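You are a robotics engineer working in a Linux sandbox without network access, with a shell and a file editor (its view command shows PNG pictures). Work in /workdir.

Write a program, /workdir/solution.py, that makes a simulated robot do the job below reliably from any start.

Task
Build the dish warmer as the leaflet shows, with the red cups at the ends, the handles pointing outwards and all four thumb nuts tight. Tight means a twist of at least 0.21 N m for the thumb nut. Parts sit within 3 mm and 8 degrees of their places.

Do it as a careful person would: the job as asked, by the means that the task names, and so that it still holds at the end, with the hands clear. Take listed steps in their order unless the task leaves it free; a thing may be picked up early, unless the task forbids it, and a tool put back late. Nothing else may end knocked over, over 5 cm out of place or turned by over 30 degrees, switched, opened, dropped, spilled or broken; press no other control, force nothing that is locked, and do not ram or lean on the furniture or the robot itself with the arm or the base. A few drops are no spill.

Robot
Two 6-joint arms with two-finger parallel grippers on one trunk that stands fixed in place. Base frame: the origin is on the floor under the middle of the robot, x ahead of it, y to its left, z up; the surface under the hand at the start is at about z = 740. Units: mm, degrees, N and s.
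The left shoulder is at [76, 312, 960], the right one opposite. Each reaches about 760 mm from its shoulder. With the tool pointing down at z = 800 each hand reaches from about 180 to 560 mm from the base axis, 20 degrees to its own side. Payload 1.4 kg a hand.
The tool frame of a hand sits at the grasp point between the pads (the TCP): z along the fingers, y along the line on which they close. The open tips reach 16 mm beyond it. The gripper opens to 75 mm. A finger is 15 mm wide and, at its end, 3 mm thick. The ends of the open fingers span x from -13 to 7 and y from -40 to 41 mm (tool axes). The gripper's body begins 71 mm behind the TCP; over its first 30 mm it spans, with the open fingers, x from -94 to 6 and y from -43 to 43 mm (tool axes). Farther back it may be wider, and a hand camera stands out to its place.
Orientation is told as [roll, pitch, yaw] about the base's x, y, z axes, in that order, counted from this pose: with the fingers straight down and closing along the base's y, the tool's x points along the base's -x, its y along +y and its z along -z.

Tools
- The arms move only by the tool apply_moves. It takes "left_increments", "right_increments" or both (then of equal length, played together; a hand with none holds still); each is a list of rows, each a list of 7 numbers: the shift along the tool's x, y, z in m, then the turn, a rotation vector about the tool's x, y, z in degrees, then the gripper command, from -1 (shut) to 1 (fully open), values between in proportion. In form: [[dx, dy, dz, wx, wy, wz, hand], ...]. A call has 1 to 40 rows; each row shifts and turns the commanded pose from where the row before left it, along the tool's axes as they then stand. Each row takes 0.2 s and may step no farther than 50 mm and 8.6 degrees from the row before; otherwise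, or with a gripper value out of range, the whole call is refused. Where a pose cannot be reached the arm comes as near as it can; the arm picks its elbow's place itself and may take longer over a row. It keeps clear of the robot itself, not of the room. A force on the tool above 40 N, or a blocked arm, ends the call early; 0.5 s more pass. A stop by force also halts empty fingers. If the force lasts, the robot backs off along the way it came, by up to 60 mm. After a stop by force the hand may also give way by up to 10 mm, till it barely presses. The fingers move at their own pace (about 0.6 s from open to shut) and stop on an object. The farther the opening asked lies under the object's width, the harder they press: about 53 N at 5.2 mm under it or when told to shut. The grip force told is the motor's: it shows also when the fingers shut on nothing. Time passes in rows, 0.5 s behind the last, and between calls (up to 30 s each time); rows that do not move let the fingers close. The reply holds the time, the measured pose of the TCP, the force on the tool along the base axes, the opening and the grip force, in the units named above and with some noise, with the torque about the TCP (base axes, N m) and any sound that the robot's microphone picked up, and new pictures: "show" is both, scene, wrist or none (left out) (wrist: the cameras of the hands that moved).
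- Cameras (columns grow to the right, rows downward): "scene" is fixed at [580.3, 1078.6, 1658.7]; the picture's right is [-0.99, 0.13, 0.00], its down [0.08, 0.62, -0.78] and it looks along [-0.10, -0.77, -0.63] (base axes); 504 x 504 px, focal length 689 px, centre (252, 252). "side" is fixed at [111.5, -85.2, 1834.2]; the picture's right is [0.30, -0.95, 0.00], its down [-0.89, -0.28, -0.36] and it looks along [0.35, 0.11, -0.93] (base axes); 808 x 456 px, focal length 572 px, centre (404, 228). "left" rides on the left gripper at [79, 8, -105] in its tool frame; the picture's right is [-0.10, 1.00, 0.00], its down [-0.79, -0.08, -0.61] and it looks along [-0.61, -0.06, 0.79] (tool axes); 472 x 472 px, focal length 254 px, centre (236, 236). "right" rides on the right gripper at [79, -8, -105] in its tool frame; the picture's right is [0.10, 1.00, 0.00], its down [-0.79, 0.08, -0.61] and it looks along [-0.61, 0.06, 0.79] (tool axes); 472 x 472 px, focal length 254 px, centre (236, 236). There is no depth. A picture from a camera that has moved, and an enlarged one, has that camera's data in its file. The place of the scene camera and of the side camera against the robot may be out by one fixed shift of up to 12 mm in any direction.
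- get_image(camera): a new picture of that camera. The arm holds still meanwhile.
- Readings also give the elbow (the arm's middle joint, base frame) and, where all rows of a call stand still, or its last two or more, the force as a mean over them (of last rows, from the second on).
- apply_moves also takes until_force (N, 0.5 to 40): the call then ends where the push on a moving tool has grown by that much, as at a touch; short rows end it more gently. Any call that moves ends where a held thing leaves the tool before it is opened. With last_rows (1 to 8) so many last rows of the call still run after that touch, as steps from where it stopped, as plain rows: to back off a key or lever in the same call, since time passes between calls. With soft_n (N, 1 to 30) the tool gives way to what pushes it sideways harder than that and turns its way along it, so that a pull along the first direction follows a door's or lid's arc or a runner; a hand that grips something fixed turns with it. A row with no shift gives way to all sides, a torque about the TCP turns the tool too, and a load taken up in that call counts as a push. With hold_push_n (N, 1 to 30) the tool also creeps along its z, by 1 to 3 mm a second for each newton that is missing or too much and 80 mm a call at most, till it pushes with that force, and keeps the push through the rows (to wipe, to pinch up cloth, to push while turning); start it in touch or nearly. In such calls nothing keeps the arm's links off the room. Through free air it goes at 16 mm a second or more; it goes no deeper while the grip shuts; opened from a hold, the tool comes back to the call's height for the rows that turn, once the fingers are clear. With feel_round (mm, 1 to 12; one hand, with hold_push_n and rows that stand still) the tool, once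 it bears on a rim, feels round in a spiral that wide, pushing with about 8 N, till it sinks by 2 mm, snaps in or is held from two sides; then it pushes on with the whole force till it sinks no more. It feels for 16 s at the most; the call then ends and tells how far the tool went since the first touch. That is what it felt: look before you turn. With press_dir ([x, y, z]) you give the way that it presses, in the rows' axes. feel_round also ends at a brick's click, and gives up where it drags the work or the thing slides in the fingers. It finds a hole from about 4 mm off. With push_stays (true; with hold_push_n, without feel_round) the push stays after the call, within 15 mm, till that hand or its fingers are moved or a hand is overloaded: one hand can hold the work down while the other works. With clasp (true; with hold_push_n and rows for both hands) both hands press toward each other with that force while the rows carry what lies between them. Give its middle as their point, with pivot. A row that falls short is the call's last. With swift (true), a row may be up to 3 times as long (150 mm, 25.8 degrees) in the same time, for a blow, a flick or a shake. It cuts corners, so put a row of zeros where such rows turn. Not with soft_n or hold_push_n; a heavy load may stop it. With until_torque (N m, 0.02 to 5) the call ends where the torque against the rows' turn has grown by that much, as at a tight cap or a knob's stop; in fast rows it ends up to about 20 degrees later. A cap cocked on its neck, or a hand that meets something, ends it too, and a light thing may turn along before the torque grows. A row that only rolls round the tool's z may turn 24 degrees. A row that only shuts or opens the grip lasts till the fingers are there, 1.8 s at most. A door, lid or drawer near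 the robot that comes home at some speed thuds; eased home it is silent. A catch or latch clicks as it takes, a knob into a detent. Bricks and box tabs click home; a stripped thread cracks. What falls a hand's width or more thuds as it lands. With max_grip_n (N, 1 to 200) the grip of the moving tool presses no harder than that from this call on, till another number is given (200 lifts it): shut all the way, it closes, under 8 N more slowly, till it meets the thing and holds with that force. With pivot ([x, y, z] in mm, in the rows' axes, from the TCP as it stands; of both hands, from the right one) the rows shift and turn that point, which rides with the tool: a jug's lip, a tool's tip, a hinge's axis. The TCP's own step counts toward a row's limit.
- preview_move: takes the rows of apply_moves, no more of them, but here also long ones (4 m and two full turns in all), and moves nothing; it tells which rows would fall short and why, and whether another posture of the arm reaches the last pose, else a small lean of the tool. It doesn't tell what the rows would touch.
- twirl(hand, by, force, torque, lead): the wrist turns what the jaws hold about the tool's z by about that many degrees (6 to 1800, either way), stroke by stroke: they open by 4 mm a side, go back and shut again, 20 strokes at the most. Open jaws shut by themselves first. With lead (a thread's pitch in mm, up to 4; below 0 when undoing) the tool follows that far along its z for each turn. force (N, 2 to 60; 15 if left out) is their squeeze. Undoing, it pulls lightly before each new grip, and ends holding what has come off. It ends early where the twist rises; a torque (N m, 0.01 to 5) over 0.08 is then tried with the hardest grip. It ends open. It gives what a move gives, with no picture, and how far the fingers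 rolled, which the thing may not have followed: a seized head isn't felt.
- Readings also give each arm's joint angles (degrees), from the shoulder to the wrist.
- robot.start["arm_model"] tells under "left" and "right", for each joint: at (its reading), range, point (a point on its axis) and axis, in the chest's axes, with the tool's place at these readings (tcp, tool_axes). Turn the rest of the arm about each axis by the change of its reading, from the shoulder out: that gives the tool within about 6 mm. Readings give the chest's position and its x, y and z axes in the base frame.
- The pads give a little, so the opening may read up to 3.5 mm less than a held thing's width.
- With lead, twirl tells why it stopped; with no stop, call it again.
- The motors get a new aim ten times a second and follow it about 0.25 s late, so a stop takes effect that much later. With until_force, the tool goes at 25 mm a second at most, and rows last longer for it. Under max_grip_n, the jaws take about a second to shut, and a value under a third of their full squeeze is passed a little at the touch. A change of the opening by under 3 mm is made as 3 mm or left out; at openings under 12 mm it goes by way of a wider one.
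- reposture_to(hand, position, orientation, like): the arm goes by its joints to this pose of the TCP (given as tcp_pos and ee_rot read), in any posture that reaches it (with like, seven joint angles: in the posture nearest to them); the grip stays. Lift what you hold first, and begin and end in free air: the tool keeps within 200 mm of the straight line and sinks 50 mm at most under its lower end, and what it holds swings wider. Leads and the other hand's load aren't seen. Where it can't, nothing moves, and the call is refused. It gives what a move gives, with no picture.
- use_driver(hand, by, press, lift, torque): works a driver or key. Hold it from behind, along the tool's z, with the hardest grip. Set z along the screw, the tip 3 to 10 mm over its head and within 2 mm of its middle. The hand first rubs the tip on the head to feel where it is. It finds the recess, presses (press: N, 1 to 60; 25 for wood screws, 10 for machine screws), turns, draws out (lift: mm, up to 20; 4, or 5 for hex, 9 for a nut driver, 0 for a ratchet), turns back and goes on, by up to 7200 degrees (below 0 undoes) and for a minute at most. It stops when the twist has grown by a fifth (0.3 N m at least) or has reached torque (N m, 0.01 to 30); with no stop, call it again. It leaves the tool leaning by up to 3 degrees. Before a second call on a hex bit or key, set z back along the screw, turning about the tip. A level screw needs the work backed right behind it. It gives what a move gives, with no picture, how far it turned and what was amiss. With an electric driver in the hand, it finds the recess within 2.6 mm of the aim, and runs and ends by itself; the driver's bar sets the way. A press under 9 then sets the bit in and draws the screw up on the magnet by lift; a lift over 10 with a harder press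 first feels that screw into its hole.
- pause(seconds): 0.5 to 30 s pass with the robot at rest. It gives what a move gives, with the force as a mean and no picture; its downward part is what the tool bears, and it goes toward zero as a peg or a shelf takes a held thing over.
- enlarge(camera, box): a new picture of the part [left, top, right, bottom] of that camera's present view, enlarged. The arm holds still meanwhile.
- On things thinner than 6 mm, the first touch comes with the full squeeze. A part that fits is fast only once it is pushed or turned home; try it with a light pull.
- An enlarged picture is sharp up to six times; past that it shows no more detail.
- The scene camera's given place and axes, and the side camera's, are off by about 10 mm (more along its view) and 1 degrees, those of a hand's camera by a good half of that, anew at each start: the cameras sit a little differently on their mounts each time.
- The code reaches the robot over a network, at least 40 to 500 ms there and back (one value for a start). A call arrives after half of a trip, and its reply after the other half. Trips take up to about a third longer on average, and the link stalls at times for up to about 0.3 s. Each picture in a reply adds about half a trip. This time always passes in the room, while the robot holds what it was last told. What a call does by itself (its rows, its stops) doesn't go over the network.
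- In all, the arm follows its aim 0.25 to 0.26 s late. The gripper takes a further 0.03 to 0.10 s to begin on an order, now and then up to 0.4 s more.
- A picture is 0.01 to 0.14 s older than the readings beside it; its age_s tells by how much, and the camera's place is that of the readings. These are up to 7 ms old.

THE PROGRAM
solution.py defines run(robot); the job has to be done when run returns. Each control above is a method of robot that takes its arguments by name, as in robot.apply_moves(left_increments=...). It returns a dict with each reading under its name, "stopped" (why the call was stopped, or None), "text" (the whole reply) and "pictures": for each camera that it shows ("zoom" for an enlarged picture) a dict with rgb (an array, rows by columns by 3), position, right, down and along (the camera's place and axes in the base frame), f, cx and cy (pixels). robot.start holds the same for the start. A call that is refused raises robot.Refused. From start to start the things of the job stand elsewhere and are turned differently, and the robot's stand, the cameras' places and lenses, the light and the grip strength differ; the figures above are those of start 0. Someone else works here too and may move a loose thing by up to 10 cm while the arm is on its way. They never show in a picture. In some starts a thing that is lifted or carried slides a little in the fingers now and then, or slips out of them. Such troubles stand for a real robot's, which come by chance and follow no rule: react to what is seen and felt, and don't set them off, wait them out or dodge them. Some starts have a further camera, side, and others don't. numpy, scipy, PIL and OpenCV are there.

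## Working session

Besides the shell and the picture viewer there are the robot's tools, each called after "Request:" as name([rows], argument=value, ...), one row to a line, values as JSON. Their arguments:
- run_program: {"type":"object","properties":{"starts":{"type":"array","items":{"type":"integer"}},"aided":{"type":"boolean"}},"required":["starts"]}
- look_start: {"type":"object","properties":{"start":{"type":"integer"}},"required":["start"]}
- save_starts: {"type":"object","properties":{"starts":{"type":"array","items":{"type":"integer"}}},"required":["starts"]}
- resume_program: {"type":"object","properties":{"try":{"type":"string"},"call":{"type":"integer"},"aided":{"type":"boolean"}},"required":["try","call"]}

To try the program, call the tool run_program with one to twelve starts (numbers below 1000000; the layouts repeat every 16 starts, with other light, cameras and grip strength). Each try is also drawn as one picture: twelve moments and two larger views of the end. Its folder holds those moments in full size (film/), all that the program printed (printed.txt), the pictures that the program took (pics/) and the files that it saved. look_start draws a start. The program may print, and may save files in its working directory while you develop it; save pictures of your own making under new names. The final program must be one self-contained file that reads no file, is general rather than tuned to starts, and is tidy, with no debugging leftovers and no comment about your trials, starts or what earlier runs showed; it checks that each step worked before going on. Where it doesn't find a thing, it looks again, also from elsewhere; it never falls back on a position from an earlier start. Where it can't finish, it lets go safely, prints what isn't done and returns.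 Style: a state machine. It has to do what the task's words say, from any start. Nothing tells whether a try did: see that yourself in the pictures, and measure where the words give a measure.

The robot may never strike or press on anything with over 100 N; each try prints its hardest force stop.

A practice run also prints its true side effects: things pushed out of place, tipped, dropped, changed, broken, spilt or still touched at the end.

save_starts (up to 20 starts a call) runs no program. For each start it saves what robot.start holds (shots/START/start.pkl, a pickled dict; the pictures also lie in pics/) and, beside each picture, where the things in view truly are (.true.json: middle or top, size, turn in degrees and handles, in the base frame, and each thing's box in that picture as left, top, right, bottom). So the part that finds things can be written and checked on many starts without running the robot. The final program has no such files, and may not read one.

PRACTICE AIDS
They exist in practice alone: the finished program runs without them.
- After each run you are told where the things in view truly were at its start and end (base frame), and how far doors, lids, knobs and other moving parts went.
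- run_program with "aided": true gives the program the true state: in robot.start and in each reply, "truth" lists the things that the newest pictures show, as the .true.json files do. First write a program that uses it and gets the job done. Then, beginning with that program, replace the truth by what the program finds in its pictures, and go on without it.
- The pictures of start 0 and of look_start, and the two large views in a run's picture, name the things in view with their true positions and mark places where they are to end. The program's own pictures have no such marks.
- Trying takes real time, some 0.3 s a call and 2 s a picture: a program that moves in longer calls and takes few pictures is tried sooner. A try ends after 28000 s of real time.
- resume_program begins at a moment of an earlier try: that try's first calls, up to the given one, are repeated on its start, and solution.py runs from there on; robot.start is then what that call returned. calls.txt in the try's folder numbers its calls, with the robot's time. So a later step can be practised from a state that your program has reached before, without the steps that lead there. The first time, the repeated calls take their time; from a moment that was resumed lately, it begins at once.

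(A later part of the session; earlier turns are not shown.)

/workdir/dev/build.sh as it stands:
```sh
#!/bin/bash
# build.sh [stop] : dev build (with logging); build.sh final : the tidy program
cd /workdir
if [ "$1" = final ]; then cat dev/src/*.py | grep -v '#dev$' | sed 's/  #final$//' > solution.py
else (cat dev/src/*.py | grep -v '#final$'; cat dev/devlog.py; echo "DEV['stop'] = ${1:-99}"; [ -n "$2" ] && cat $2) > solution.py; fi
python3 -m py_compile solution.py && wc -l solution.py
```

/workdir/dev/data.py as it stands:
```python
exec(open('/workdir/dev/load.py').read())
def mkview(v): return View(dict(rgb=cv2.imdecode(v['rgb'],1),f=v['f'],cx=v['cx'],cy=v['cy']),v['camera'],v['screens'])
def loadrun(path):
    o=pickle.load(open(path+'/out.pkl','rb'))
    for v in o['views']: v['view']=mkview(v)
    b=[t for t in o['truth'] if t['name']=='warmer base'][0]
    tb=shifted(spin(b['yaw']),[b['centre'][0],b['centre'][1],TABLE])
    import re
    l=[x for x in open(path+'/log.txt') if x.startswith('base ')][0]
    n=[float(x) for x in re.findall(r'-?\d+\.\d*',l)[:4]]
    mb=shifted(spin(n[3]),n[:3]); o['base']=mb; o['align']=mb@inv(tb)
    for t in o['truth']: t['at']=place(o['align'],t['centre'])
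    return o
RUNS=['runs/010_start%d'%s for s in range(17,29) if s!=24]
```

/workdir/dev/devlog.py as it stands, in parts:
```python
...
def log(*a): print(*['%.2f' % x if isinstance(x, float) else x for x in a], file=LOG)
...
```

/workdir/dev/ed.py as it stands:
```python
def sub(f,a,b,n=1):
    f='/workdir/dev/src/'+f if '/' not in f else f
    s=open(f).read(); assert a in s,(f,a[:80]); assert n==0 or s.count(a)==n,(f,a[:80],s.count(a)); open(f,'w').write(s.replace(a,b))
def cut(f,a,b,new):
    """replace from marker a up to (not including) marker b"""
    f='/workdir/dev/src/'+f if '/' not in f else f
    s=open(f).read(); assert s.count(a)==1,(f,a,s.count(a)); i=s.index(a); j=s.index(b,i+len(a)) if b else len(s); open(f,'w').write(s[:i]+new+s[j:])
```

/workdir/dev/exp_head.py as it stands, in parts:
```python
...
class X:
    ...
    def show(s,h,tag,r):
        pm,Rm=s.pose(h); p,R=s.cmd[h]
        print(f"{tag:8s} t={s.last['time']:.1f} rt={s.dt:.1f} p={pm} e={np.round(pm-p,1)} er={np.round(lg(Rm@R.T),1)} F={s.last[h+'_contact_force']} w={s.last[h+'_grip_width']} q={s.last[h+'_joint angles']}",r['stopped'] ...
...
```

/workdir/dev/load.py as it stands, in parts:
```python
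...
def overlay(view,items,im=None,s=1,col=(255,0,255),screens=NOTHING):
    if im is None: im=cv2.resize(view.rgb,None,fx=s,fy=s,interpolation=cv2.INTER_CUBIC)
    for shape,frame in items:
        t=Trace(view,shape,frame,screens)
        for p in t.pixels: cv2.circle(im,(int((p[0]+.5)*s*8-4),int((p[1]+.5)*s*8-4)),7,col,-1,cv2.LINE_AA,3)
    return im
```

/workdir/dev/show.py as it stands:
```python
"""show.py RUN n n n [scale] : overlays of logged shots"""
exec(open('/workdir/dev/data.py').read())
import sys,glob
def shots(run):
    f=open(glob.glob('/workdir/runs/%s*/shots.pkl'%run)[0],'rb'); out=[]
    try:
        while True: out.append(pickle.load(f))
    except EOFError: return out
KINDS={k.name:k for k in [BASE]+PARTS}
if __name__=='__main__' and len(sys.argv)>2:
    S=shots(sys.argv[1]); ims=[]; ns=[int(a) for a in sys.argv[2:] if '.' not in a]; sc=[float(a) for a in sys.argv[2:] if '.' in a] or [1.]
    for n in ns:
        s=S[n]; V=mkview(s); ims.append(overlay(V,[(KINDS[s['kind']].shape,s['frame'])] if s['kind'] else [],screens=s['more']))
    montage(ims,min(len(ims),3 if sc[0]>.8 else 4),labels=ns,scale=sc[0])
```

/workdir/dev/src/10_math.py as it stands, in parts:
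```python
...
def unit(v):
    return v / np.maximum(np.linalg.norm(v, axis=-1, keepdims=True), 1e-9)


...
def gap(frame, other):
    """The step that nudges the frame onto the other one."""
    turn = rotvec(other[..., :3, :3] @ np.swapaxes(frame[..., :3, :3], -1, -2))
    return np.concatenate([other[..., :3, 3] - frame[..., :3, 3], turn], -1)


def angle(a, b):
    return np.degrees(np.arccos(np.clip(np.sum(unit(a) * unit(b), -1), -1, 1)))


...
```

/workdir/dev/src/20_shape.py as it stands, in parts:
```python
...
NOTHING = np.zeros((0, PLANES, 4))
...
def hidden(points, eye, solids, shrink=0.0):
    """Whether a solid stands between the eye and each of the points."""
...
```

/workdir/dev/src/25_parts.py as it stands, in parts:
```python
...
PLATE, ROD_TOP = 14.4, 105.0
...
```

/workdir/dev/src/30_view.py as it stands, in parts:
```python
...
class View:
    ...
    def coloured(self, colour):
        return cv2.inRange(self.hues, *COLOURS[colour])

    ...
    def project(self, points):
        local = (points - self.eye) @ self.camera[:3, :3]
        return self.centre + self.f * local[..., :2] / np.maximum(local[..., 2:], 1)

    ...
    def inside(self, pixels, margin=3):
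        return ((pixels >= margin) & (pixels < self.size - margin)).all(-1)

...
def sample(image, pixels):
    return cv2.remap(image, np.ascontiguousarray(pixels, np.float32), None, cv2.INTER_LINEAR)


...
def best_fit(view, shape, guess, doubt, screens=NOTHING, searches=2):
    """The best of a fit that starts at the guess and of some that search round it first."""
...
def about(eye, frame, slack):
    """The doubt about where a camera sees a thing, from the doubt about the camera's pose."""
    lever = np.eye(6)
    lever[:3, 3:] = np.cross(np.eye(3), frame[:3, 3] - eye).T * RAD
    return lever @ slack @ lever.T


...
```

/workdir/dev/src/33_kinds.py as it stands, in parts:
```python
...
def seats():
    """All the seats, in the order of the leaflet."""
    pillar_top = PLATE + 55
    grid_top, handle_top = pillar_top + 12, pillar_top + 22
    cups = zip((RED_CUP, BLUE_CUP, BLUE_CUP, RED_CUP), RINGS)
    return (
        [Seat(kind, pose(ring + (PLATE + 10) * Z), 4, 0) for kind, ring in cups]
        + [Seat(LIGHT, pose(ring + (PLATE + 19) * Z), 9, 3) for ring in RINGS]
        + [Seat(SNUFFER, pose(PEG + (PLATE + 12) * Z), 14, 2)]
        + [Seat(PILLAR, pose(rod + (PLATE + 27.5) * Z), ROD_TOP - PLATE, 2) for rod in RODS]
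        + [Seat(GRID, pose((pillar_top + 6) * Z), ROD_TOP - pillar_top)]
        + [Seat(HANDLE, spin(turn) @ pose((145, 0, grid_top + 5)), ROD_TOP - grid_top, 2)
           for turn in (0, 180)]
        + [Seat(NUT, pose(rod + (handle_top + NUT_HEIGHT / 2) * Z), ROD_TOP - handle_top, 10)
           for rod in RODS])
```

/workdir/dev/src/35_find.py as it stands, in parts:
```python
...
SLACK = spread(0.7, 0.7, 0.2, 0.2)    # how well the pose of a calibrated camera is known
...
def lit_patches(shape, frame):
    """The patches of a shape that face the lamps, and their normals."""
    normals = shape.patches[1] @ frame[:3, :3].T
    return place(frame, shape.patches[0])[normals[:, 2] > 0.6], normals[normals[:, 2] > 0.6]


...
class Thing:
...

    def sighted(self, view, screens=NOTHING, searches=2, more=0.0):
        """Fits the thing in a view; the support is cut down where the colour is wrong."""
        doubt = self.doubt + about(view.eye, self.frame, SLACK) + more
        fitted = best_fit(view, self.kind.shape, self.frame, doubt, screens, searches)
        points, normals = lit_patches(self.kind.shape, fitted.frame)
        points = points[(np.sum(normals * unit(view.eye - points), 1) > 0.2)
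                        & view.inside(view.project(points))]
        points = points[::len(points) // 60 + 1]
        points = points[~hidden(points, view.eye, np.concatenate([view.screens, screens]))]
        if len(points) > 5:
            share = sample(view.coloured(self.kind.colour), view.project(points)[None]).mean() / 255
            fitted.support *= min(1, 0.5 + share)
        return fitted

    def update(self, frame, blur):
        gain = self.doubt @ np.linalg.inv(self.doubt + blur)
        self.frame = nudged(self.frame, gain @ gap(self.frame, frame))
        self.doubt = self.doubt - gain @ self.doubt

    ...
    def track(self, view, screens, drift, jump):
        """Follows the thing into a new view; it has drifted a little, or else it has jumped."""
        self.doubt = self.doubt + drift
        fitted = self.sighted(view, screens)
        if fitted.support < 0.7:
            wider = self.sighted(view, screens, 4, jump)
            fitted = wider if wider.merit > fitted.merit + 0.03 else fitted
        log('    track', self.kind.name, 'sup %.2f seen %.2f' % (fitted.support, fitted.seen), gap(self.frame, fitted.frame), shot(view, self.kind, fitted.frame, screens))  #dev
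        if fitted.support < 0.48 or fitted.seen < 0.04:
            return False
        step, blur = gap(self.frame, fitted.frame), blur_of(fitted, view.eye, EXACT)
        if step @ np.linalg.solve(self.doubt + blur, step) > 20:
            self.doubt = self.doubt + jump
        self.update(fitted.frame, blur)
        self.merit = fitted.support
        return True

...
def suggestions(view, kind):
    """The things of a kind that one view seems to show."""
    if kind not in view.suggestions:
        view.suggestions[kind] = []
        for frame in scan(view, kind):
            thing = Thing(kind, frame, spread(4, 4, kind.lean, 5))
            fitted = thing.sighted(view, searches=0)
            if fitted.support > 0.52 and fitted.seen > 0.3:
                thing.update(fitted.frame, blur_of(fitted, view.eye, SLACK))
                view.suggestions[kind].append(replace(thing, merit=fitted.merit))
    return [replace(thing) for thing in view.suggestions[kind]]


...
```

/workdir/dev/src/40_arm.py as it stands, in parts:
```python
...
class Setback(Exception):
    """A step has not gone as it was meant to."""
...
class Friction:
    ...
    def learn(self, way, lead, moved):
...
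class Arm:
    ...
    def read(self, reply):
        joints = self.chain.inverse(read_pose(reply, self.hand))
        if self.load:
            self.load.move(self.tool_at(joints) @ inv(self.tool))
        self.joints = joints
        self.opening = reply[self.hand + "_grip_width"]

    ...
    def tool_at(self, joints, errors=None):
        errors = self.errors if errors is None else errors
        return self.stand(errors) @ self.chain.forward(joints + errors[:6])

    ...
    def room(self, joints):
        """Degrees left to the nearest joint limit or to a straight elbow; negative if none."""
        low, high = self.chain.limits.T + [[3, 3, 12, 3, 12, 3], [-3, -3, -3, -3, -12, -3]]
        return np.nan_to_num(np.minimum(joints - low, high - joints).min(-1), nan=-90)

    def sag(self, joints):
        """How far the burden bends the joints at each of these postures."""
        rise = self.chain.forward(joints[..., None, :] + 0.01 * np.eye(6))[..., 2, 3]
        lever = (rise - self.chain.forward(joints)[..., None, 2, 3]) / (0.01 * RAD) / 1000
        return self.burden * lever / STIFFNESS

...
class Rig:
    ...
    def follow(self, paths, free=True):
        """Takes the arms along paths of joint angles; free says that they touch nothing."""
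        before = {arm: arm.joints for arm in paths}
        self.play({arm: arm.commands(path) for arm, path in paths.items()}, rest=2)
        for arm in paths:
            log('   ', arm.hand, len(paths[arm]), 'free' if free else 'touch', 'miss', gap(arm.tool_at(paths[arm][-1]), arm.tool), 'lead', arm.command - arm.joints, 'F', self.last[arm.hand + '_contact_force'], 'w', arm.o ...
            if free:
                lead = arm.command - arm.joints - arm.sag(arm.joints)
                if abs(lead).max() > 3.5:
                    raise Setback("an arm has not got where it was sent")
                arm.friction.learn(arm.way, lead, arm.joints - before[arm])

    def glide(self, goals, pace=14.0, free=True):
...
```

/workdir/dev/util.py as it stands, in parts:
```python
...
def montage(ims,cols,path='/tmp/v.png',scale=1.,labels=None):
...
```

Request:
resume_program(try="015_start21", call=125)

```text
start 21: the program ran to its end; ended at 322 s after 49 calls; force stops 0; side effects: dw light2 is still touched; picture: runs/016_start21/film.png
truly, at the start (base frame, mm): warmer base middle [452.0, 79.0, 792.0], turned -3.0 degrees; top grid middle [703.0, 0.0, 746.0], turned -90.0 degrees; candle cup middle [514.0, 370.0, 758.0], turned -90.0 degrees; tea light middle [586.0, 440.0, 756.0], turned -90.0 degrees; candle cup middle [514.0, 440.0, 758.0], turned -90.0 degrees; tea light middle [586.0, 370.0, 756.0], turned -90.0 degrees; candle cup middle [514.0, 230.0, 758.0], turned -90.0 degrees; tea light middle [586.0, 300.0, 756.0], turned -90.0 degrees; candle cup middle [514.0, 300.0, 758.0], turned -90.0 degrees; tea light middle [586.0, 230.0, 756.0], turned -90.0 degrees; china pillar middle [668.0, 519.0, 749.0], turned -6.0 degrees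; china pillar middle [636.0, 382.0, 775.0], turned -51.0 degrees; china pillar middle [661.0, 322.0, 775.0], turned 100.0 degrees; china pillar middle [636.0, 183.0, 767.0], turned 160.0 degrees; wooden handle middle [594.0, -235.0, 756.0], turned -86.0 degrees; wooden handle middle [679.0, -368.0, 755.0], turned -28.0 degrees
truly, at the end (base frame, mm): warmer base middle [342.0, 3.0, 792.0], turned 92.0 degrees; top grid middle [703.0, 0.0, 746.0], turned -90.0 degrees; candle cup middle [328.0, 93.0, 764.0], turned -107.0 degrees; tea light middle [586.0, 440.0, 756.0], turned -90.0 degrees; candle cup middle [330.0, 33.0, 764.0], turned 40.0 degrees; tea light middle [586.0, 370.0, 756.0], turned -90.0 degrees; candle cup middle [330.0, -28.0, 764.0], turned -139.0 degrees; tea light middle [327.0, -89.0, 802.0], turned -129.0 degrees; candle cup middle [332.0, -87.0, 764.0], turned -149.0 degrees; tea light middle [586.0, 230.0, 756.0], turned -90.0 degrees; china pillar middle [668.0, 519.0, 749.0], turned -6.0 degrees; china pillar middle [636.0, 382.0, 775.0], turned -51.0 degrees; china pillar middle [661.0, 322.0, 775.0], turned 100.0 degrees; china pillar middle [636.0, 183.0, 767.0], turned 160.0 degrees; wooden handle middle [594.0, -235.0, 756.0], turned -86.0 degrees; wooden handle middle [679.0, -368.0, 755.0], turned -28.0 degrees
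```

```bash
cd /workdir && cat > dev/l.sh <<'EOF'
#!/bin/bash
# l.sh RUN [n] : brief log, then the last n lines in full
f=$(ls -d /workdir/runs/$1*/log.txt | head -1)
grep -E '^(SETBACK|CRASH|  plan|  checked|  haul|  grid|    !!|  [a-z])' $f | grep -v '^  sight\|^  found' | cut -c1-170
echo ...; tail -${2:-12} $f | sed 's/ lead \[[^]]*\]//' | cut -c1-170
EOF
chmod +x dev/l.sh; dev/l.sh 016 22
```

```text
  plan blue cup left 0.02 direct [530.19 438.44 758.  ] lean 0/0 put [336.2   30.16 778.4 ]
  checked blue cup True [ 0.3  -0.02 -0.66 -0.64  0.28  0.  ]
  plan red cup left 0.01 direct [529.48 367.34 758.  ] lean 0/0 put [335.21  90.75 778.4 ]
  checked red cup True [ 0.04  0.19 -0.35 -0.75  0.07 -0.  ]
  plan tea light left 0.15 direct [600.56 295.84 756.  ] lean 15/15 put [335.51 -88.02 793.59]
SETBACK the tea light cannot be made out in the hand
...
    offset [ 0.28 -0.11 -0.25] tilt 0.52
    left 4 free miss [ 1.48 -2.05  1.13 -0.4  -0.3  -0.01] F [0.0, -0.4, -4.1] w 55.80
== CHECK call 164 t 302.40 cpu 3.15
    track base sup 0.61 seen 0.18 [ 0.28 -0.51  0.6   0.06 -0.01  0.02] #22
    track red cup sup 0.79 seen 1.00 [ 0.04  0.18 -0.37 -0.78  0.07 -0.  ] #23
  checked red cup True [ 0.04  0.19 -0.35 -0.75  0.07 -0.  ]
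== CHOOSE call 165 t 302.40 cpu 3.38
  plan tea light left 0.15 direct [600.56 295.84 756.  ] lean 15/15 put [335.51 -88.02 793.59]
== PICK call 165 t 302.40 cpu 3.65
    left 14 free miss [ 1.48  7.28  6.59  0.18 -0.84  0.36] F [-1.9, 0.4, 1.5] w 51.80
    track tea light sup 0.71 seen 0.77 [-2.75 -0.9   0.06  0.42  0.15 -0.  ] #24
    left 5 free miss [ 1.6   1.48  5.61  0.19 -0.65 -0.05] F [0.7, 1.5, 3.0] w 51.80
    left 3 touch miss [-1.13 -0.12  0.45 -0.09  0.29  0.25] F [-1.0, 0.7, 2.4] w 51.80
    gripped [36.3] 38
    left 6 free miss [-1.3   0.02 -3.74  0.06  0.5   0.1 ] F [-1.8, 1.3, -3.5] w 36.30
== FIT call 171 t 316.70 cpu 3.75
    left 12 free miss [-2.7  -2.7  -4.57  0.69  0.15 -0.3 ] F [0.8, -1.0, 1.3] w 36.30
    track base sup 0.78 seen 0.37 [ 1.44  0.04  0.04 -0.04 -0.16  0.49] #25
    track tea light sup 0.38 seen 0.78 [-0.43 -0.45 -0.46 -0.66  0.87  0.  ] #26
SETBACK the tea light cannot be made out in the hand
== RECOVER call 174 t 320.80 cpu 3.96
== GIVE_UP call 174 t 320.80 cpu 3.96
```

```bash
cd /workdir && python3 dev/show.py 016 24 25 26
```

```text
(no output)
```

View /tmp/v.png

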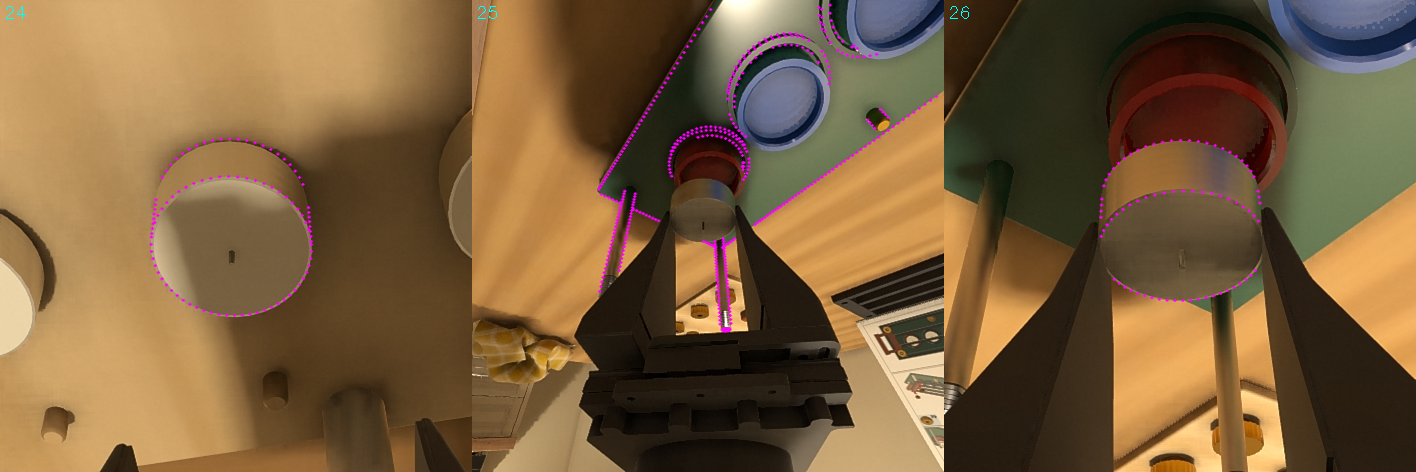

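```bash
cd /workdir && cat > dev/zoom.py <<'EOF'
"""zoom.py RUN n x0 y0 x1 y1 scale"""
import sys; A=sys.argv[1:]; sys.argv=sys.argv[:1]
exec(open('/workdir/dev/show.py').read())
s=shots(A[0])[int(A[1])]; x0,y0,x1,y1,k=map(int,A[2:7]); V=mkview(s)
im=overlay(V,[(KINDS[s['kind']].shape,s['frame'])],screens=s['more'],s=k)
montage([(255*(im[y0*k:y1*k,x0*k:x1*k]/255)**0.7)],1)
EOF
python3 dev/zoom.py 016 25 100 0 472 340 3
```

```text
(no output)
```

View /tmp/v.png

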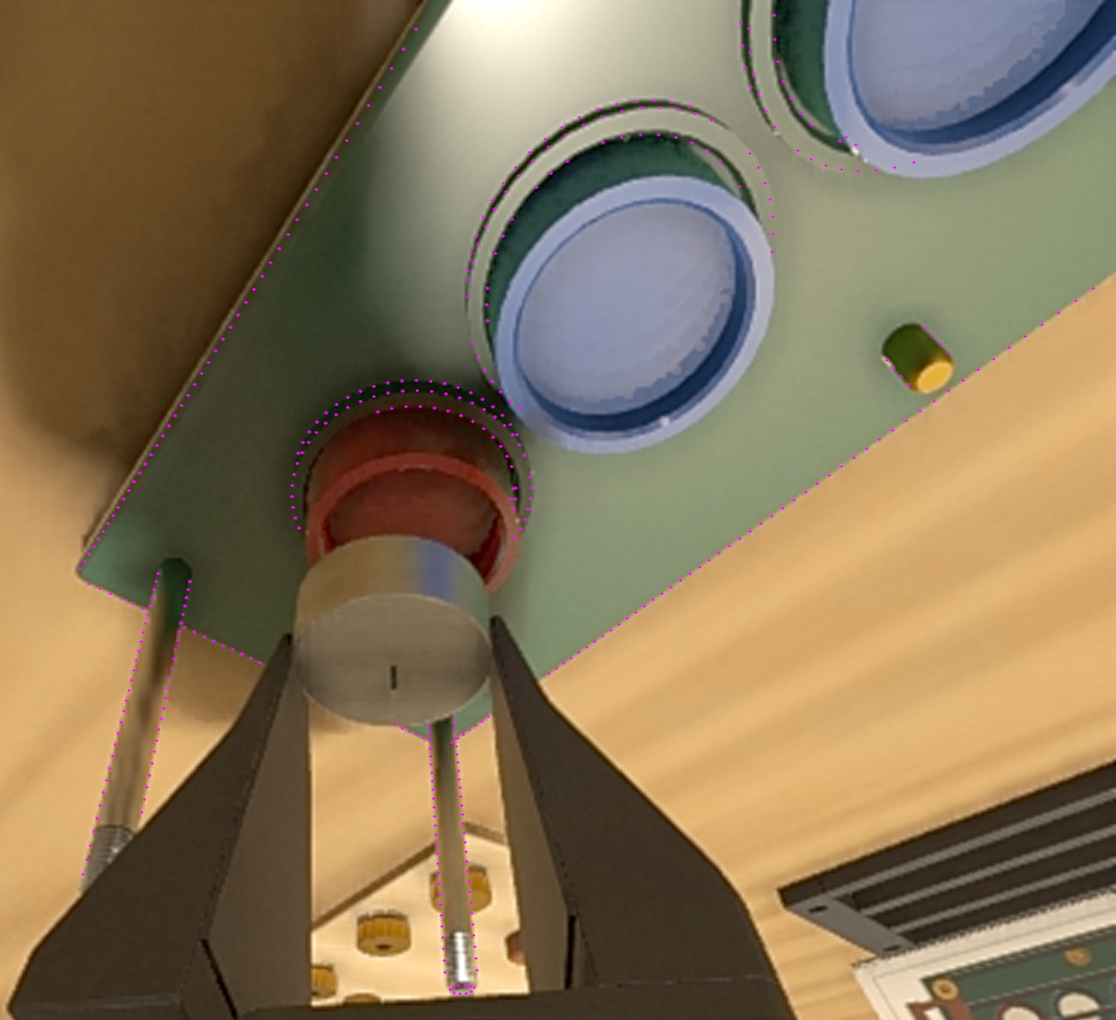

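```bash
cd /workdir && python3 - <<'EOF'
exec(open('dev/ed.py').read())
cut('35_find.py','    def sighted(self','    def update(self','''    def fitted(self, view, screens, searches, more=0.0):
        doubt = self.doubt + about(view.eye, self.frame, SLACK) + more
        return best_fit(view, self.kind.shape, self.frame, doubt, screens, searches)

    def sighted(self, view, screens, searches):
        """Fits the thing in a view; the support is cut down where the colour is wrong."""
        fitted = self.fitted(view, screens, searches)
        points, normals = lit_patches(self.kind.shape, fitted.frame)
        points = points[(np.sum(normals * unit(view.eye - points), 1) > 0.2)
                        & view.inside(view.project(points))]
        points = points[::len(points) // 60 + 1]
        points = points[~hidden(points, view.eye, np.concatenate([view.screens, screens]))]
        if len(points) > 5:
            share = sample(view.coloured(self.kind.colour), view.project(points)[None]).mean() / 255
            fitted.support *= min(1, 0.5 + share)
        return fitted

''')
sub('35_find.py',"fitted = self.sighted(view, screens)\n","fitted = self.fitted(view, screens, 2)\n")
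sub('35_find.py',"wider = self.sighted(view, screens, 4, jump)","wider = self.fitted(view, screens, 4, jump)")
sub('35_find.py',"thing.sighted(view, searches=0)","thing.sighted(view, NOTHING, 0)")
sub('33_kinds.py',"(PLATE + 19) * Z), 9, 3)","(PLATE + 22) * Z), 6, 1)")
EOF
dev/build.sh 13; ls runs/016*/state*; echo /workdir/runs/016_start21/state0165.pkl > dev/resume.txt
```

```text
1982 solution.py
runs/016_start21/state0125.pkl
runs/016_start21/state0131.pkl
runs/016_start21/state0146.pkl
runs/016_start21/state0154.pkl
runs/016_start21/state0165.pkl
runs/016_start21/state0171.pkl
```

Request:
resume_program(try="016_start21", call=165)

```text
start 21: the program ran to its end; ended at 342 s after 22 calls; force stops 0; side effects: none; picture: runs/017_start21/film.png
truly, at the start (base frame, mm): warmer base middle [452.0, 79.0, 792.0], turned -3.0 degrees; top grid middle [703.0, 0.0, 746.0], turned -90.0 degrees; candle cup middle [514.0, 370.0, 758.0], turned -90.0 degrees; tea light middle [586.0, 440.0, 756.0], turned -90.0 degrees; candle cup middle [514.0, 440.0, 758.0], turned -90.0 degrees; tea light middle [586.0, 370.0, 756.0], turned -90.0 degrees; candle cup middle [514.0, 230.0, 758.0], turned -90.0 degrees; tea light middle [586.0, 300.0, 756.0], turned -90.0 degrees; candle cup middle [514.0, 300.0, 758.0], turned -90.0 degrees; tea light middle [586.0, 230.0, 756.0], turned -90.0 degrees; china pillar middle [668.0, 519.0, 749.0], turned -6.0 degrees; china pillar middle [636.0, 382.0, 775.0], turned -51.0 degrees; china pillar middle [661.0, 322.0, 775.0], turned 100.0 degrees; china pillar middle [636.0, 183.0, 767.0], turned 160.0 degrees; wooden handle middle [594.0, -235.0, 756.0], turned -86.0 degrees; wooden handle middle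 [679.0, -368.0, 755.0], turned -28.0 degrees
truly, at the end (base frame, mm): warmer base middle [342.0, 3.0, 792.0], turned 92.0 degrees; top grid middle [703.0, 0.0, 746.0], turned -90.0 degrees; candle cup middle [328.0, 93.0, 764.0], turned -107.0 degrees; tea light middle [586.0, 440.0, 756.0], turned -90.0 degrees; candle cup middle [330.0, 33.0, 764.0], turned 40.0 degrees; tea light middle [586.0, 370.0, 756.0], turned -90.0 degrees; candle cup middle [330.0, -28.0, 764.0], turned -139.0 degrees; tea light middle [333.0, -88.0, 774.0], turned -128.0 degrees; candle cup middle [332.0, -87.0, 764.0], turned -149.0 degrees; tea light middle [586.0, 230.0, 756.0], turned -90.0 degrees; china pillar middle [668.0, 519.0, 749.0], turned -6.0 degrees; china pillar middle [636.0, 382.0, 775.0], turned -51.0 degrees; china pillar middle [661.0, 322.0, 775.0], turned 100.0 degrees; china pillar middle [636.0, 183.0, 767.0], turned 160.0 degrees; wooden handle middle [594.0, -235.0, 756.0], turned -86.0 degrees; wooden handle middle [679.0, -368.0, 755.0], turned -28.0 degrees
```

```bash
cd /workdir && dev/l.sh 017 32
```

```text
  plan tea light left 0.12 direct [600.56 295.84 756.  ] lean 15/15 put [335.51 -88.02 794.59]
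  checked tea light True [ 0.02  0.04 -1.22 -0.15  0.21 -0.  ]
  plan tea light left 0.12 direct [600.82 366.12 756.  ] lean 15/15 put [337.2  -28.84 794.59]
SETBACK an arm has not got where it was sent
...
    track tea light sup 0.85 seen 0.78 [-0.72 -1.6   0.45 -1.06 -0.52 -0.03] #2
    in hand [ 1.68 -0.15 17.83] [-0.24  0.   -0.97]
    track base sup 0.76 seen 0.22 [ 0.08 -0.22 -0.1  -0.01 -0.17  0.04] #3
    offset [ 3.05  8.5  23.62] tilt 0.17
    left 3 free miss [-3.67  2.65 -4.08  0.62  0.57 -0.12] F [-6.2, 6.6, 1.2] w 36.30
    track tea light sup 0.83 seen 0.78 [ 0.04 -0.08 -0.07 -0.09 -0.08  0.01] #4
    in hand [ 1.65 -0.16 17.86] [-0.24  0.   -0.97]
    track base sup 0.73 seen 0.19 [-0.14 -0.43 -0.21 -0.1   0.18 -0.1 ] #5
    offset [3.27 3.71 5.87] tilt 0.72
    left 1 free miss [ 0.33  0.39 -0.7   0.17 -0.16 -0.17] F [-3.8, 3.4, -1.3] w 36.30
    track tea light sup 0.81 seen 0.78 [ 0.01 -0.04 -0.03  0.02 -0.07 -0.  ] #6
    in hand [ 1.64 -0.18 17.87] [-0.24  0.   -0.97]
    track base sup 0.76 seen 0.19 [ 0.92  0.1   0.36 -0.02 -0.03  0.05] #7
    offset [0.36 0.53 8.93] tilt 0.29
    left 4 touch miss [ 0.56 -1.1   3.6  -0.2  -0.18  0.13] F [-2.5, -0.1, 2.9] w 36.30
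    pressed [-1.23 -0.56  2.58]
    track tea light sup 0.92 seen 0.54 [-0.53  0.57  0.56  0.34  0.12  0.  ] #8
    in hand [ 1.75 -0.2  17.8 ] [-0.24  0.   -0.97]
    track base sup 0.74 seen 0.18 [-0.92  0.43  0.04  0.09  0.11 -0.01] #9
    offset [-1.43 -1.19  2.88] tilt 0.34
    left 4 free miss [ 1.72 -1.57  1.46 -0.29 -0.28  0.  ] F [-0.5, -0.5, -3.9] w 46.20
== CHECK call 185 t 337.20 cpu 1.33
    track base sup 0.72 seen 0.20 [ 0.53 -0.8   0.63 -0.12 -0.2  -0.04] #10
    track tea light sup 0.96 seen 0.71 [ 0.11 -0.06 -1.39 -0.23  0.18  0.  ] #11
  checked tea light True [ 0.02  0.04 -1.22 -0.15  0.21 -0.  ]
== CHOOSE call 186 t 337.20 cpu 1.44
  plan tea light left 0.12 direct [600.82 366.12 756.  ] lean 15/15 put [337.2  -28.84 794.59]
== PICK call 186 t 337.20 cpu 1.66
    left 14 free miss [-0.41  4.58  1.04 -0.12 -0.61  0.61] F [-7.2, -2.2, 0.3] w 52.10
SETBACK an arm has not got where it was sent
== RECOVER call 187 t 342.40 cpu 1.67
== GIVE_UP call 187 t 342.40 cpu 1.67
```

```bash
cd /workdir && python3 - <<'EOF'
exec(open('dev/ed.py').read())
sub('33_kinds.py',"(PLATE + 22) * Z), 6, 1)","(PLATE + 20) * Z), 8, 1)")
sub('40_arm.py',"""                if abs(lead).max() > 3.5:
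""","""                if abs(paths[arm][-1] - arm.joints).max() > 3:
""")
sub('40_arm.py',"""            if free:
                lead""","""            record(arm, before[arm], paths[arm], free)  #dev
            if free:
                lead""")
open('dev/devlog.py','a').write('''MOVES = open('moves.pkl', 'wb')
def record(arm, before, path, free):
    pickle.dump(dict(hand=arm.hand, before=before, path=path, free=free, way=arm.way, command=arm.command, joints=arm.joints, state=arm.friction.state.copy(), sag=arm.sag(arm.joints), call=DEV['calls']), MOVES); MOVES.flush()
''')
EOF
dev/build.sh 13; echo /workdir/runs/017_start21/state0186.pkl > dev/resume.txt
```

```text
1986 solution.py
```

Request:
resume_program(try="017_start21", call=186)

```text
start 21: the program ran to its end; ended at 342 s after 1 calls; force stops 0; side effects: none; picture: runs/018_start21/film.png
truly, at the start (base frame, mm): warmer base middle [452.0, 79.0, 792.0], turned -3.0 degrees; top grid middle [703.0, 0.0, 746.0], turned -90.0 degrees; candle cup middle [514.0, 370.0, 758.0], turned -90.0 degrees; tea light middle [586.0, 440.0, 756.0], turned -90.0 degrees; candle cup middle [514.0, 440.0, 758.0], turned -90.0 degrees; tea light middle [586.0, 370.0, 756.0], turned -90.0 degrees; candle cup middle [514.0, 230.0, 758.0], turned -90.0 degrees; tea light middle [586.0, 300.0, 756.0], turned -90.0 degrees; candle cup middle [514.0, 300.0, 758.0], turned -90.0 degrees; tea light middle [586.0, 230.0, 756.0], turned -90.0 degrees; china pillar middle [668.0, 519.0, 749.0], turned -6.0 degrees; china pillar middle [636.0, 382.0, 775.0], turned -51.0 degrees; china pillar middle [661.0, 322.0, 775.0], turned 100.0 degrees; china pillar middle [636.0, 183.0, 767.0], turned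 160.0 degrees; wooden handle middle [594.0, -235.0, 756.0], turned -86.0 degrees; wooden handle middle [679.0, -368.0, 755.0], turned -28.0 degrees
truly, at the end (base frame, mm): warmer base middle [342.0, 3.0, 792.0], turned 92.0 degrees; top grid middle [703.0, 0.0, 746.0], turned -90.0 degrees; candle cup middle [328.0, 93.0, 764.0], turned -107.0 degrees; tea light middle [586.0, 440.0, 756.0], turned -90.0 degrees; candle cup middle [330.0, 33.0, 764.0], turned 40.0 degrees; tea light middle [586.0, 370.0, 756.0], turned -90.0 degrees; candle cup middle [330.0, -28.0, 764.0], turned -139.0 degrees; tea light middle [333.0, -88.0, 774.0], turned -128.0 degrees; candle cup middle [332.0, -87.0, 764.0], turned -149.0 degrees; tea light middle [586.0, 230.0, 756.0], turned -90.0 degrees; china pillar middle [668.0, 519.0, 749.0], turned -6.0 degrees; china pillar middle [636.0, 382.0, 775.0], turned -51.0 degrees; china pillar middle [661.0, 322.0, 775.0], turned 100.0 degrees; china pillar middle [636.0, 183.0, 767.0], turned 160.0 degrees; wooden handle middle [594.0, -235.0, 756.0], turned -86.0 degrees; wooden handle middle [679.0, -368.0, 755.0], turned -28.0 degrees
```

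```bash
cd /workdir && cat > dev/moves.py <<'EOF'
import pickle,glob,numpy as np,sys
np.set_printoptions(precision=2,suppress=True,linewidth=200)
def moves(run):
    out=[]
    for p in sorted(glob.glob('/workdir/runs/%s*/moves.pkl'%run)):
        f=open(p,'rb')
        try:
            while True: out.append(dict(pickle.load(f),run=p.split('/')[-2]))
        except EOFError: pass
    return out
if __name__=='__main__':
    for m in moves(sys.argv[1])[-int(sys.argv[2]):]: print(m['hand'][0],len(m['path']),m['path'][-1].round(),m['way'],'miss',m['path'][-1]-m['joints'],'lead',m['command']-m['joints'])
    print(m['state'].T)
EOF
python3 dev/moves.py 018 1; tail -5 runs/018*/log.txt; grep -h ' lead ' runs/017*/log.txt | cut -c1-110
```

```text
l 14 [-7. 70. 27. 70. 90. -0.] [-1.  1. -1.  1. -1. -1.] miss [ 0.48  1.51 -3.31  1.99 -0.13 -0.08] lead [ 0.    2.63 -4.    2.31 -0.91 -0.87]
[[-0.04 -0.66  0.09 -0.2   0.11 -0.09]
 [ 0.44  1.78  0.78  0.52  0.89  0.7 ]]
== PICK call 186 t 0 cpu 0.59
    left 14 free miss [-1.5   4.68 -1.33  0.12 -0.18  0.59] lead [ 0.    2.63 -4.    2.31 -0.91 -0.87] F [-12.6, -1.5, -0.4] w 52.10
SETBACK an arm has not got where it was sent
== RECOVER call 187 t 342.20 cpu 0.60
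== GIVE_UP call 187 t 342.20 cpu 0.60
    left 14 free miss [ 1.58  7.48  6.6   0.28 -0.86  0.39] lead [ 0.27  1.97 -1.31  0.93 -0.85  0.97] F [-3.7
    left 5 free miss [ 1.15  1.49  5.6   0.13 -0.34  0.13] lead [ 0.5   1.43  1.17 -1.   -0.81  0.62] F [-1.3,
    left 3 touch miss [ 0.57 -1.56  2.76 -0.13 -0.11 -0.25] lead [ 0.32  1.31  1.36 -1.15 -0.69 -0.04] F [0.4,
    left 1 touch miss [-0.27  2.69 -0.37  0.37  0.03  0.28] lead [-0.18  1.25  0.78 -0.64  0.64  0.6 ] F [-5.9
    left 1 touch miss [ 0.39 -1.06  0.46 -0.03 -0.12 -0.22] lead [ 0.34 -0.33 -0.85  0.66 -0.78 -0.02] F [-1.5
    left 6 free miss [-0.47  0.13 -2.93  0.16  0.48  0.13] lead [ 0.01 -2.84  0.18 -0.07 -0.1  -0.25] F [-0.2,
    left 12 free miss [-6.43  2.96 -6.75  0.99  0.43 -0.5 ] lead [-0.07  1.14 -0.45 -0.31  0.82  0.66] F [-1.3
    left 3 free miss [-3.67  2.65 -4.08  0.62  0.57 -0.12] lead [-0.49  1.07 -1.01 -0.73 -0.75 -0.9 ] F [-6.2,
    left 1 free miss [ 0.33  0.39 -0.7   0.17 -0.16 -0.17] lead [-0.49 -0.71 -0.8   0.34 -0.08 -0.7 ] F [-3.8,
    left 4 touch miss [ 0.56 -1.1   3.6  -0.2  -0.18  0.13] lead [-0.51  1.41  1.2  -1.07 -0.85 -0.24] F [-2.5
    left 4 free miss [ 1.72 -1.57  1.46 -0.29 -0.28  0.  ] lead [-0.   -2.48 -0.33  0.34  0.06 -0.04] F [-0.5,
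    left 14 free miss [-0.41  4.58  1.04 -0.12 -0.61  0.61] lead [ 0.07  2.96 -4.13  2.52 -0.62 -0.9 ] F [-7.2
```

```bash
cd /workdir && python3 - <<'EOF'
exec(open('dev/ed.py').read())
sub('40_arm.py',"""                lead = arm.command - arm.joints - arm.sag(arm.joints)
                if abs(paths[arm][-1] - arm.joints).max() > 3:
                    raise Setback("an arm has not got where it was sent")
                arm.friction.learn(arm.way, lead, arm.joints - before[arm])
""","""                if not close(arm.tool, arm.tool_at(paths[arm][-1]), 18, 4):
                    raise Setback("an arm has not got where it was sent")
                if arm.joints[2] > 45:    # the robot aims a stretched arm less exactly
                    lead = arm.command - arm.joints - arm.sag(arm.joints)
                    arm.friction.learn(arm.way, lead, arm.joints - before[arm])
""")
sub('10_math.py','''def angle(a, b):''','''def close(frame, other, distance, degrees):
    step = gap(frame, other)
    return np.linalg.norm(step[:3]) < distance and np.linalg.norm(step[3:]) < degrees


def angle(a, b):''')
sub('40_arm.py',"np.nan_to_num(np.minimum(joints - low, high - joints).min(-1), nan=-90)","np.nan_to_num(np.minimum((joints - low) / [1, 1, 3, 1, 1, 1], high - joints).min(-1), nan=-90)")
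EOF
dev/build.sh 13
```

```text
1992 solution.py
```

Request:
resume_program(try="017_start21", call=186)

```text
start 21: the program ran to its end; ended at 466 s after 79 calls; force stops 0; side effects: dw light0 is still touched; dw light0 does not stay where it was left; picture: runs/019_start21/film.png
truly, at the start (base frame, mm): warmer base middle [452.0, 79.0, 792.0], turned -3.0 degrees; top grid middle [703.0, 0.0, 746.0], turned -90.0 degrees; candle cup middle [514.0, 370.0, 758.0], turned -90.0 degrees; tea light middle [586.0, 440.0, 756.0], turned -90.0 degrees; candle cup middle [514.0, 440.0, 758.0], turned -90.0 degrees; tea light middle [586.0, 370.0, 756.0], turned -90.0 degrees; candle cup middle [514.0, 230.0, 758.0], turned -90.0 degrees; tea light middle [586.0, 300.0, 756.0], turned -90.0 degrees; candle cup middle [514.0, 300.0, 758.0], turned -90.0 degrees; tea light middle [586.0, 230.0, 756.0], turned -90.0 degrees; china pillar middle [668.0, 519.0, 749.0], turned -6.0 degrees; china pillar middle [636.0, 382.0, 775.0], turned -51.0 degrees; china pillar middle [661.0, 322.0, 775.0], turned 100.0 degrees; china pillar middle [636.0, 183.0, 767.0], turned 160.0 degrees; wooden handle middle [594.0, -235.0, 756.0], turned -86.0 degrees; wooden handle middle [679.0, -368.0, 755.0], turned -28.0 degrees
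truly, at the end (base frame, mm): warmer base middle [342.0, 3.0, 792.0], turned 92.0 degrees; top grid middle [703.0, 0.0, 746.0], turned -90.0 degrees; candle cup middle [329.0, 93.0, 764.0], turned -107.0 degrees; tea light middle [325.0, 96.0, 782.0], turned -163.0 degrees; candle cup middle [330.0, 34.0, 764.0], turned 37.0 degrees; tea light middle [329.0, 33.0, 774.0], turned -141.0 degrees; candle cup middle [332.0, -27.0, 764.0], turned -139.0 degrees; tea light middle [333.0, -88.0, 774.0], turned -128.0 degrees; candle cup middle [332.0, -87.0, 764.0], turned -149.0 degrees; tea light middle [332.0, -26.0, 774.0], turned -139.0 degrees; china pillar middle [668.0, 519.0, 749.0], turned -6.0 degrees; china pillar middle [636.0, 382.0, 775.0], turned -51.0 degrees; china pillar middle [661.0, 322.0, 775.0], turned 100.0 degrees; china pillar middle [636.0, 183.0, 767.0], turned 160.0 degrees; wooden handle middle [594.0, -235.0, 756.0], turned -86.0 degrees; wooden handle middle [679.0, -368.0, 755.0], turned -28.0 degrees
```

```bash
cd /workdir && dev/l.sh 019 400 | grep -E 'offset|pressed|wiggled|^SET|plan|checked|left [0-9]+ ' | tail -42
```

```text
    left 5 touch miss [ 0.76 -0.9   0.94 -0.25 -0.27 -0.04] F [0.6, -1.0, 2.6] w 36.00
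    pressed [-1.03 -0.8   1.94]
    offset [-1.91 -1.03  2.82] tilt 0.57
    left 4 free miss [-0.47  0.26  1.68 -0.2  -0.09 -0.04] F [0.1, 0.7, -4.5] w 46.20
  checked tea light True [ 0.1   0.18 -0.54 -0.27 -0.4   0.  ]
  plan tea light left 0.27 direct [602.97 437.61 756.  ] lean 30/30 put [333.06  95.64 792.36]
    left 13 free miss [-0.3   3.28  1.53  0.02 -0.12  0.5 ] F [-11.0, -2.0, -0.1] w 52.10
    left 5 free miss [ 1.44  0.87  4.72  0.16 -0.4   0.05] F [0.2, 1.1, 2.8] w 52.10
    left 3 touch miss [-2.37  0.6  -0.5  -0.03  0.28  0.1 ] F [-1.6, -0.3, 2.9] w 52.10
    left 1 touch miss [ 3.98  0.91  4.27  0.19 -0.6  -0.05] F [-10.4, -2.1, 1.4] w 52.10
    left 1 touch miss [ 1.3   0.95  1.93  0.16 -0.4   0.05] F [3.3, 1.3, 0.9] w 52.10
    left 6 free miss [-2.5   0.94 -5.32 -0.1   0.7   0.1 ] F [8.6, 1.6, -2.2] w 36.00
    left 15 free miss [ 1.02  1.95 -4.57  0.04  0.03  0.22] F [-3.3, 3.5, 1.1] w 36.00
    offset [ 4.   -2.54 28.77] tilt 0.60
    left 3 free miss [-1.12  3.99 -3.56  0.44  0.24  0.03] F [0.6, 1.4, 3.4] w 36.00
    offset [3.87 1.27 8.39] tilt 0.39
    left 1 free miss [ 1.03 -0.88  2.59 -0.25 -0.22 -0.07] F [0.2, 1.2, -3.6] w 36.00
    offset [-0.63 -0.88 14.17] tilt 0.28
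    left 5 touch miss [ 1.09  0.55  3.78 -0.07 -0.18  0.1 ] F [-0.3, 0.7, 6.8] w 36.00
    pressed [ 0.48 -1.17  4.78]
    offset [-0.31 -0.9   5.49] tilt 0.21
    left 1 free miss [ 0.28 -0.5   0.68 -0.1  -0.19  0.  ] F [-0.4, 0.1, -4.3] w 36.00
    offset [-0.36 -0.35 11.94] tilt 0.19
    left 4 touch miss [-0.26 -0.06  3.9   0.11  0.12 -0.09] F [-0.9, 1.4, 7.4] w 36.00
    pressed [-0.03  0.33  4.89]
    offset [-0.23 -0.15  5.33] tilt 0.05
    left 1 free miss [ 0.03 -0.35  0.65 -0.13 -0.11  0.04] F [0.5, -0.1, -4.4] w 36.00
    offset [-0.    0.19 12.18] tilt 0.10
    left 4 touch miss [-0.3   0.56  3.73 -0.11 -0.08 -0.06] F [-1.4, 0.7, 8.8] w 36.00
    pressed [0.49 0.27 4.73]
    offset [0.02 0.19 5.4 ] tilt 0.21
    left 1 free miss [-0.09 -0.05  1.38 -0.16 -0.14  0.  ] F [-0.2, 0.8, -3.5] w 36.00
    offset [ 0.01  0.33 12.55] tilt 0.13
    left 5 touch miss [-0.53 -0.42  3.65  0.11 -0.02  0.01] F [0.1, 0.8, 6.9] w 36.00
    pressed [-0.39  0.54  4.64]
    offset [-0.39 -0.01  5.27] tilt 0.09
    left 1 free miss [ 0.37 -0.18 -0.45 -0.1   0.03 -0.05] F [0.2, 1.6, -4.2] w 36.00
    offset [-0.2   0.28 11.04] tilt 0.17
    left 4 touch miss [-0.84  0.02  3.63  0.19  0.27  0.1 ] F [-1.8, 2.3, 8.5] w 36.00
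    pressed [0.11 0.96 4.63]
    offset [-0.07  0.53  5.23] tilt 0.22
SETBACK the tea light does not go into its seat
```

```bash
cd /workdir && grep -E 'in hand' runs/019*/log.txt | awk 'NR%4==1'; n=$(grep -o '#[0-9]*' runs/019*/log.txt | tail -1 | tr -d '#'); python3 dev/show.py 019 $((n-3)) $((n-1)) $n; python3 dev/moves.py 019 0 | tail -2
```

```text
    in hand [ 2.33 -0.33 16.63] [-0.38 -0.01 -0.92]
    in hand [ 2.82 -0.33 14.74] [-0.38 -0.01 -0.92]
    in hand [ 3.2  -0.27 13.89] [-0.38 -0.01 -0.93]
    in hand [ 4.4   0.19 18.03] [-0.49 -0.   -0.87]
    in hand [ 4.32  0.25 18.11] [-0.49 -0.   -0.87]
    in hand [ 4.28  0.26 18.13] [-0.49 -0.   -0.87]
[[ 0.22 -0.43  0.22 -0.24  0.11  0.1 ]
 [ 0.51  1.22  0.85  0.79  0.74  0.88]]
```

View /tmp/v.png

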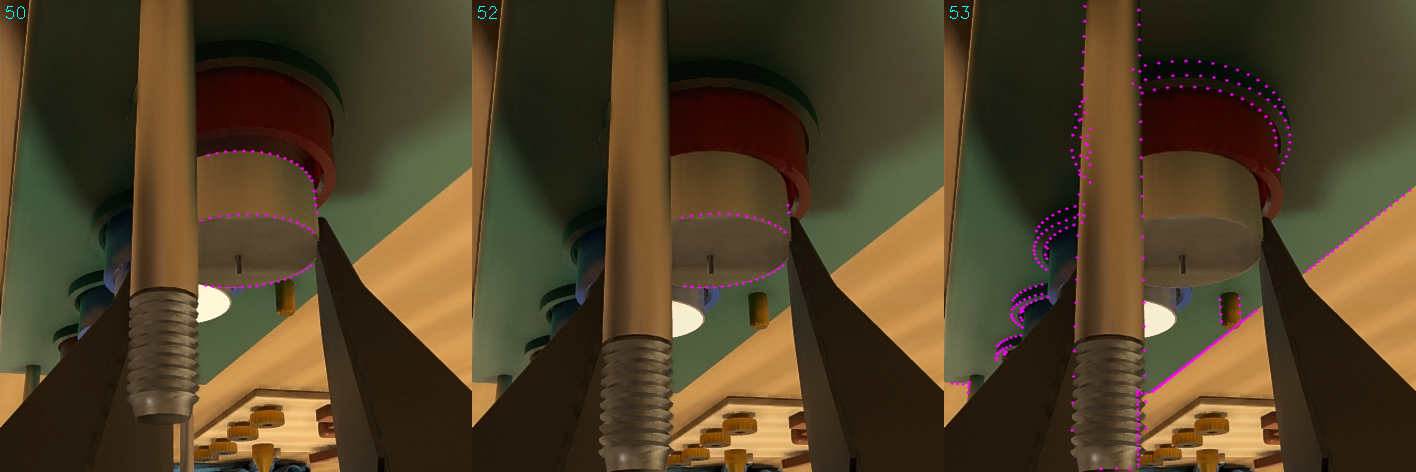

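```bash
cd /workdir && awk '/plan tea light left 0.27/{f=1} f' runs/019*/log.txt | grep -E 'track|in hand|gripped' | head -9 | cut -c1-130; python3 - <<'EOF'
import json,glob
t=json.load(open(sorted(glob.glob('/workdir/shots/5/pics/*scene*.true.json'))[0]))
t=t if isinstance(t,list) else t.get('things',t)
print({x['name']:x['size'] for x in t})
EOF
python3 dev/show.py 019 28 29 30
```

```text
    track tea light sup 0.78 seen 0.76 [-1.71 -1.18 -1.86 -0.01 -1.28 -0.  ] #28
    gripped [36.0] 38
    track base sup 0.79 seen 0.56 [-2.23 -1.7  -0.94 -0.16  0.07 -0.36] #29
    track tea light sup 0.85 seen 0.61 [ 1.37 -0.24  0.73 -0.98 -0.8   0.02] #30
    in hand [ 4.57  0.1  17.89] [-0.49 -0.   -0.87]
    track base sup 0.75 seen 0.34 [-0.27 -0.08  0.07 -0.09  0.06 -0.07] #31
    track tea light sup 0.77 seen 0.51 [ 0.28 -0.3  -0.13 -0.11 -0.08  0.01] #32
    in hand [ 4.46  0.16 17.97] [-0.49 -0.   -0.87]
    track base sup 0.73 seen 0.39 [ 0.42  0.39 -0.1   0.08  0.04  0.11] #33
{'warmer base': [330.0, 130.0, 105.0], 'top grid': [312.0, 120.0, 12.0], 'candle cup': [47.0, 47.0, 20.0], 'tea light': [38.0, 38.0, 16.0], 'china pillar': [20.0, 20.0, 55.0], 'wooden handle': [63.0, 120.0, 16.0]}
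```

View /tmp/v.png

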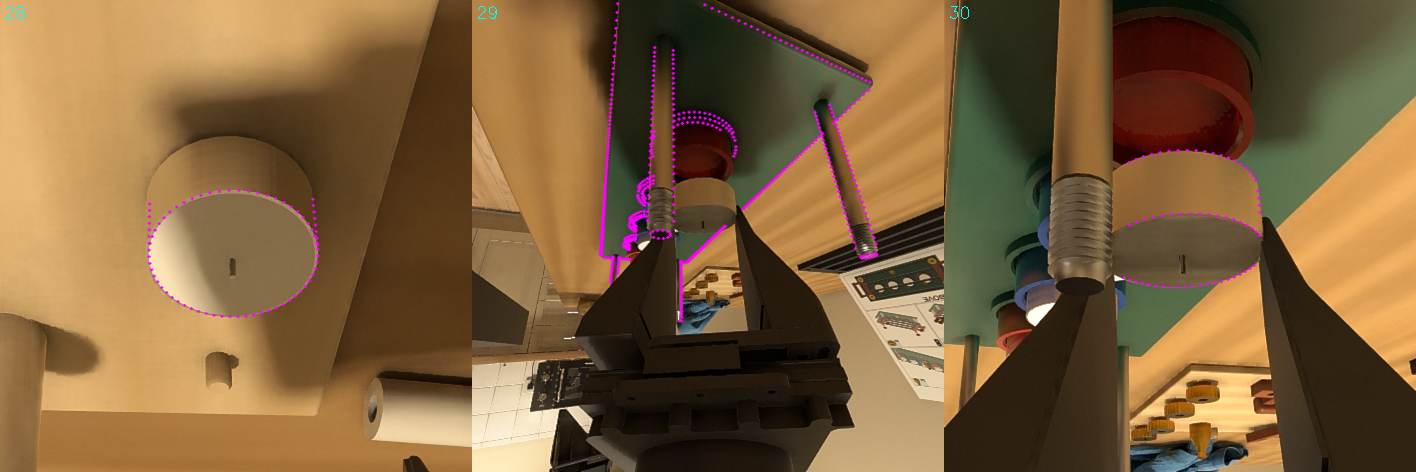

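```bash
cd /workdir && python3 - <<'EOF'
import sys; sys.argv=sys.argv[:1]
exec(open('/workdir/dev/show.py').read())
S=shots('019'); ims=[]
for n in (9,17,52):
    V=mkview(S[n]); ims.append(cv2.resize((255*(V.rgb[120:330,190:400]/255)**0.55),None,fx=2.2,fy=2.2,interpolation=cv2.INTER_CUBIC))
montage(ims,3)
EOF
grep -n -E '#(8|9|16|17|24|25)$' runs/019*/log.txt | cut -c1-100
```

```text
31:    track tea light sup 0.85 seen 0.46 [-0.34  0.74  0.28 -0.98  0.37  0.05] #8
33:    track base sup 0.66 seen 0.23 [-2.07 -0.89 -0.22  0.11  0.1  -0.22] #9
58:    track tea light sup 0.83 seen 0.78 [-0.51  0.62  0.77 -0.07  0.    0.01] #16
60:    track base sup 0.72 seen 0.19 [ 0.89  0.9   0.18 -0.1   0.16  0.22] #17
82:    track tea light sup 0.84 seen 0.50 [-0.28  0.14  0.12  0.08 -0.2   0.  ] #24
84:    track base sup 0.71 seen 0.20 [-0.47  1.15 -0.93  0.14  0.12  0.05] #25
```

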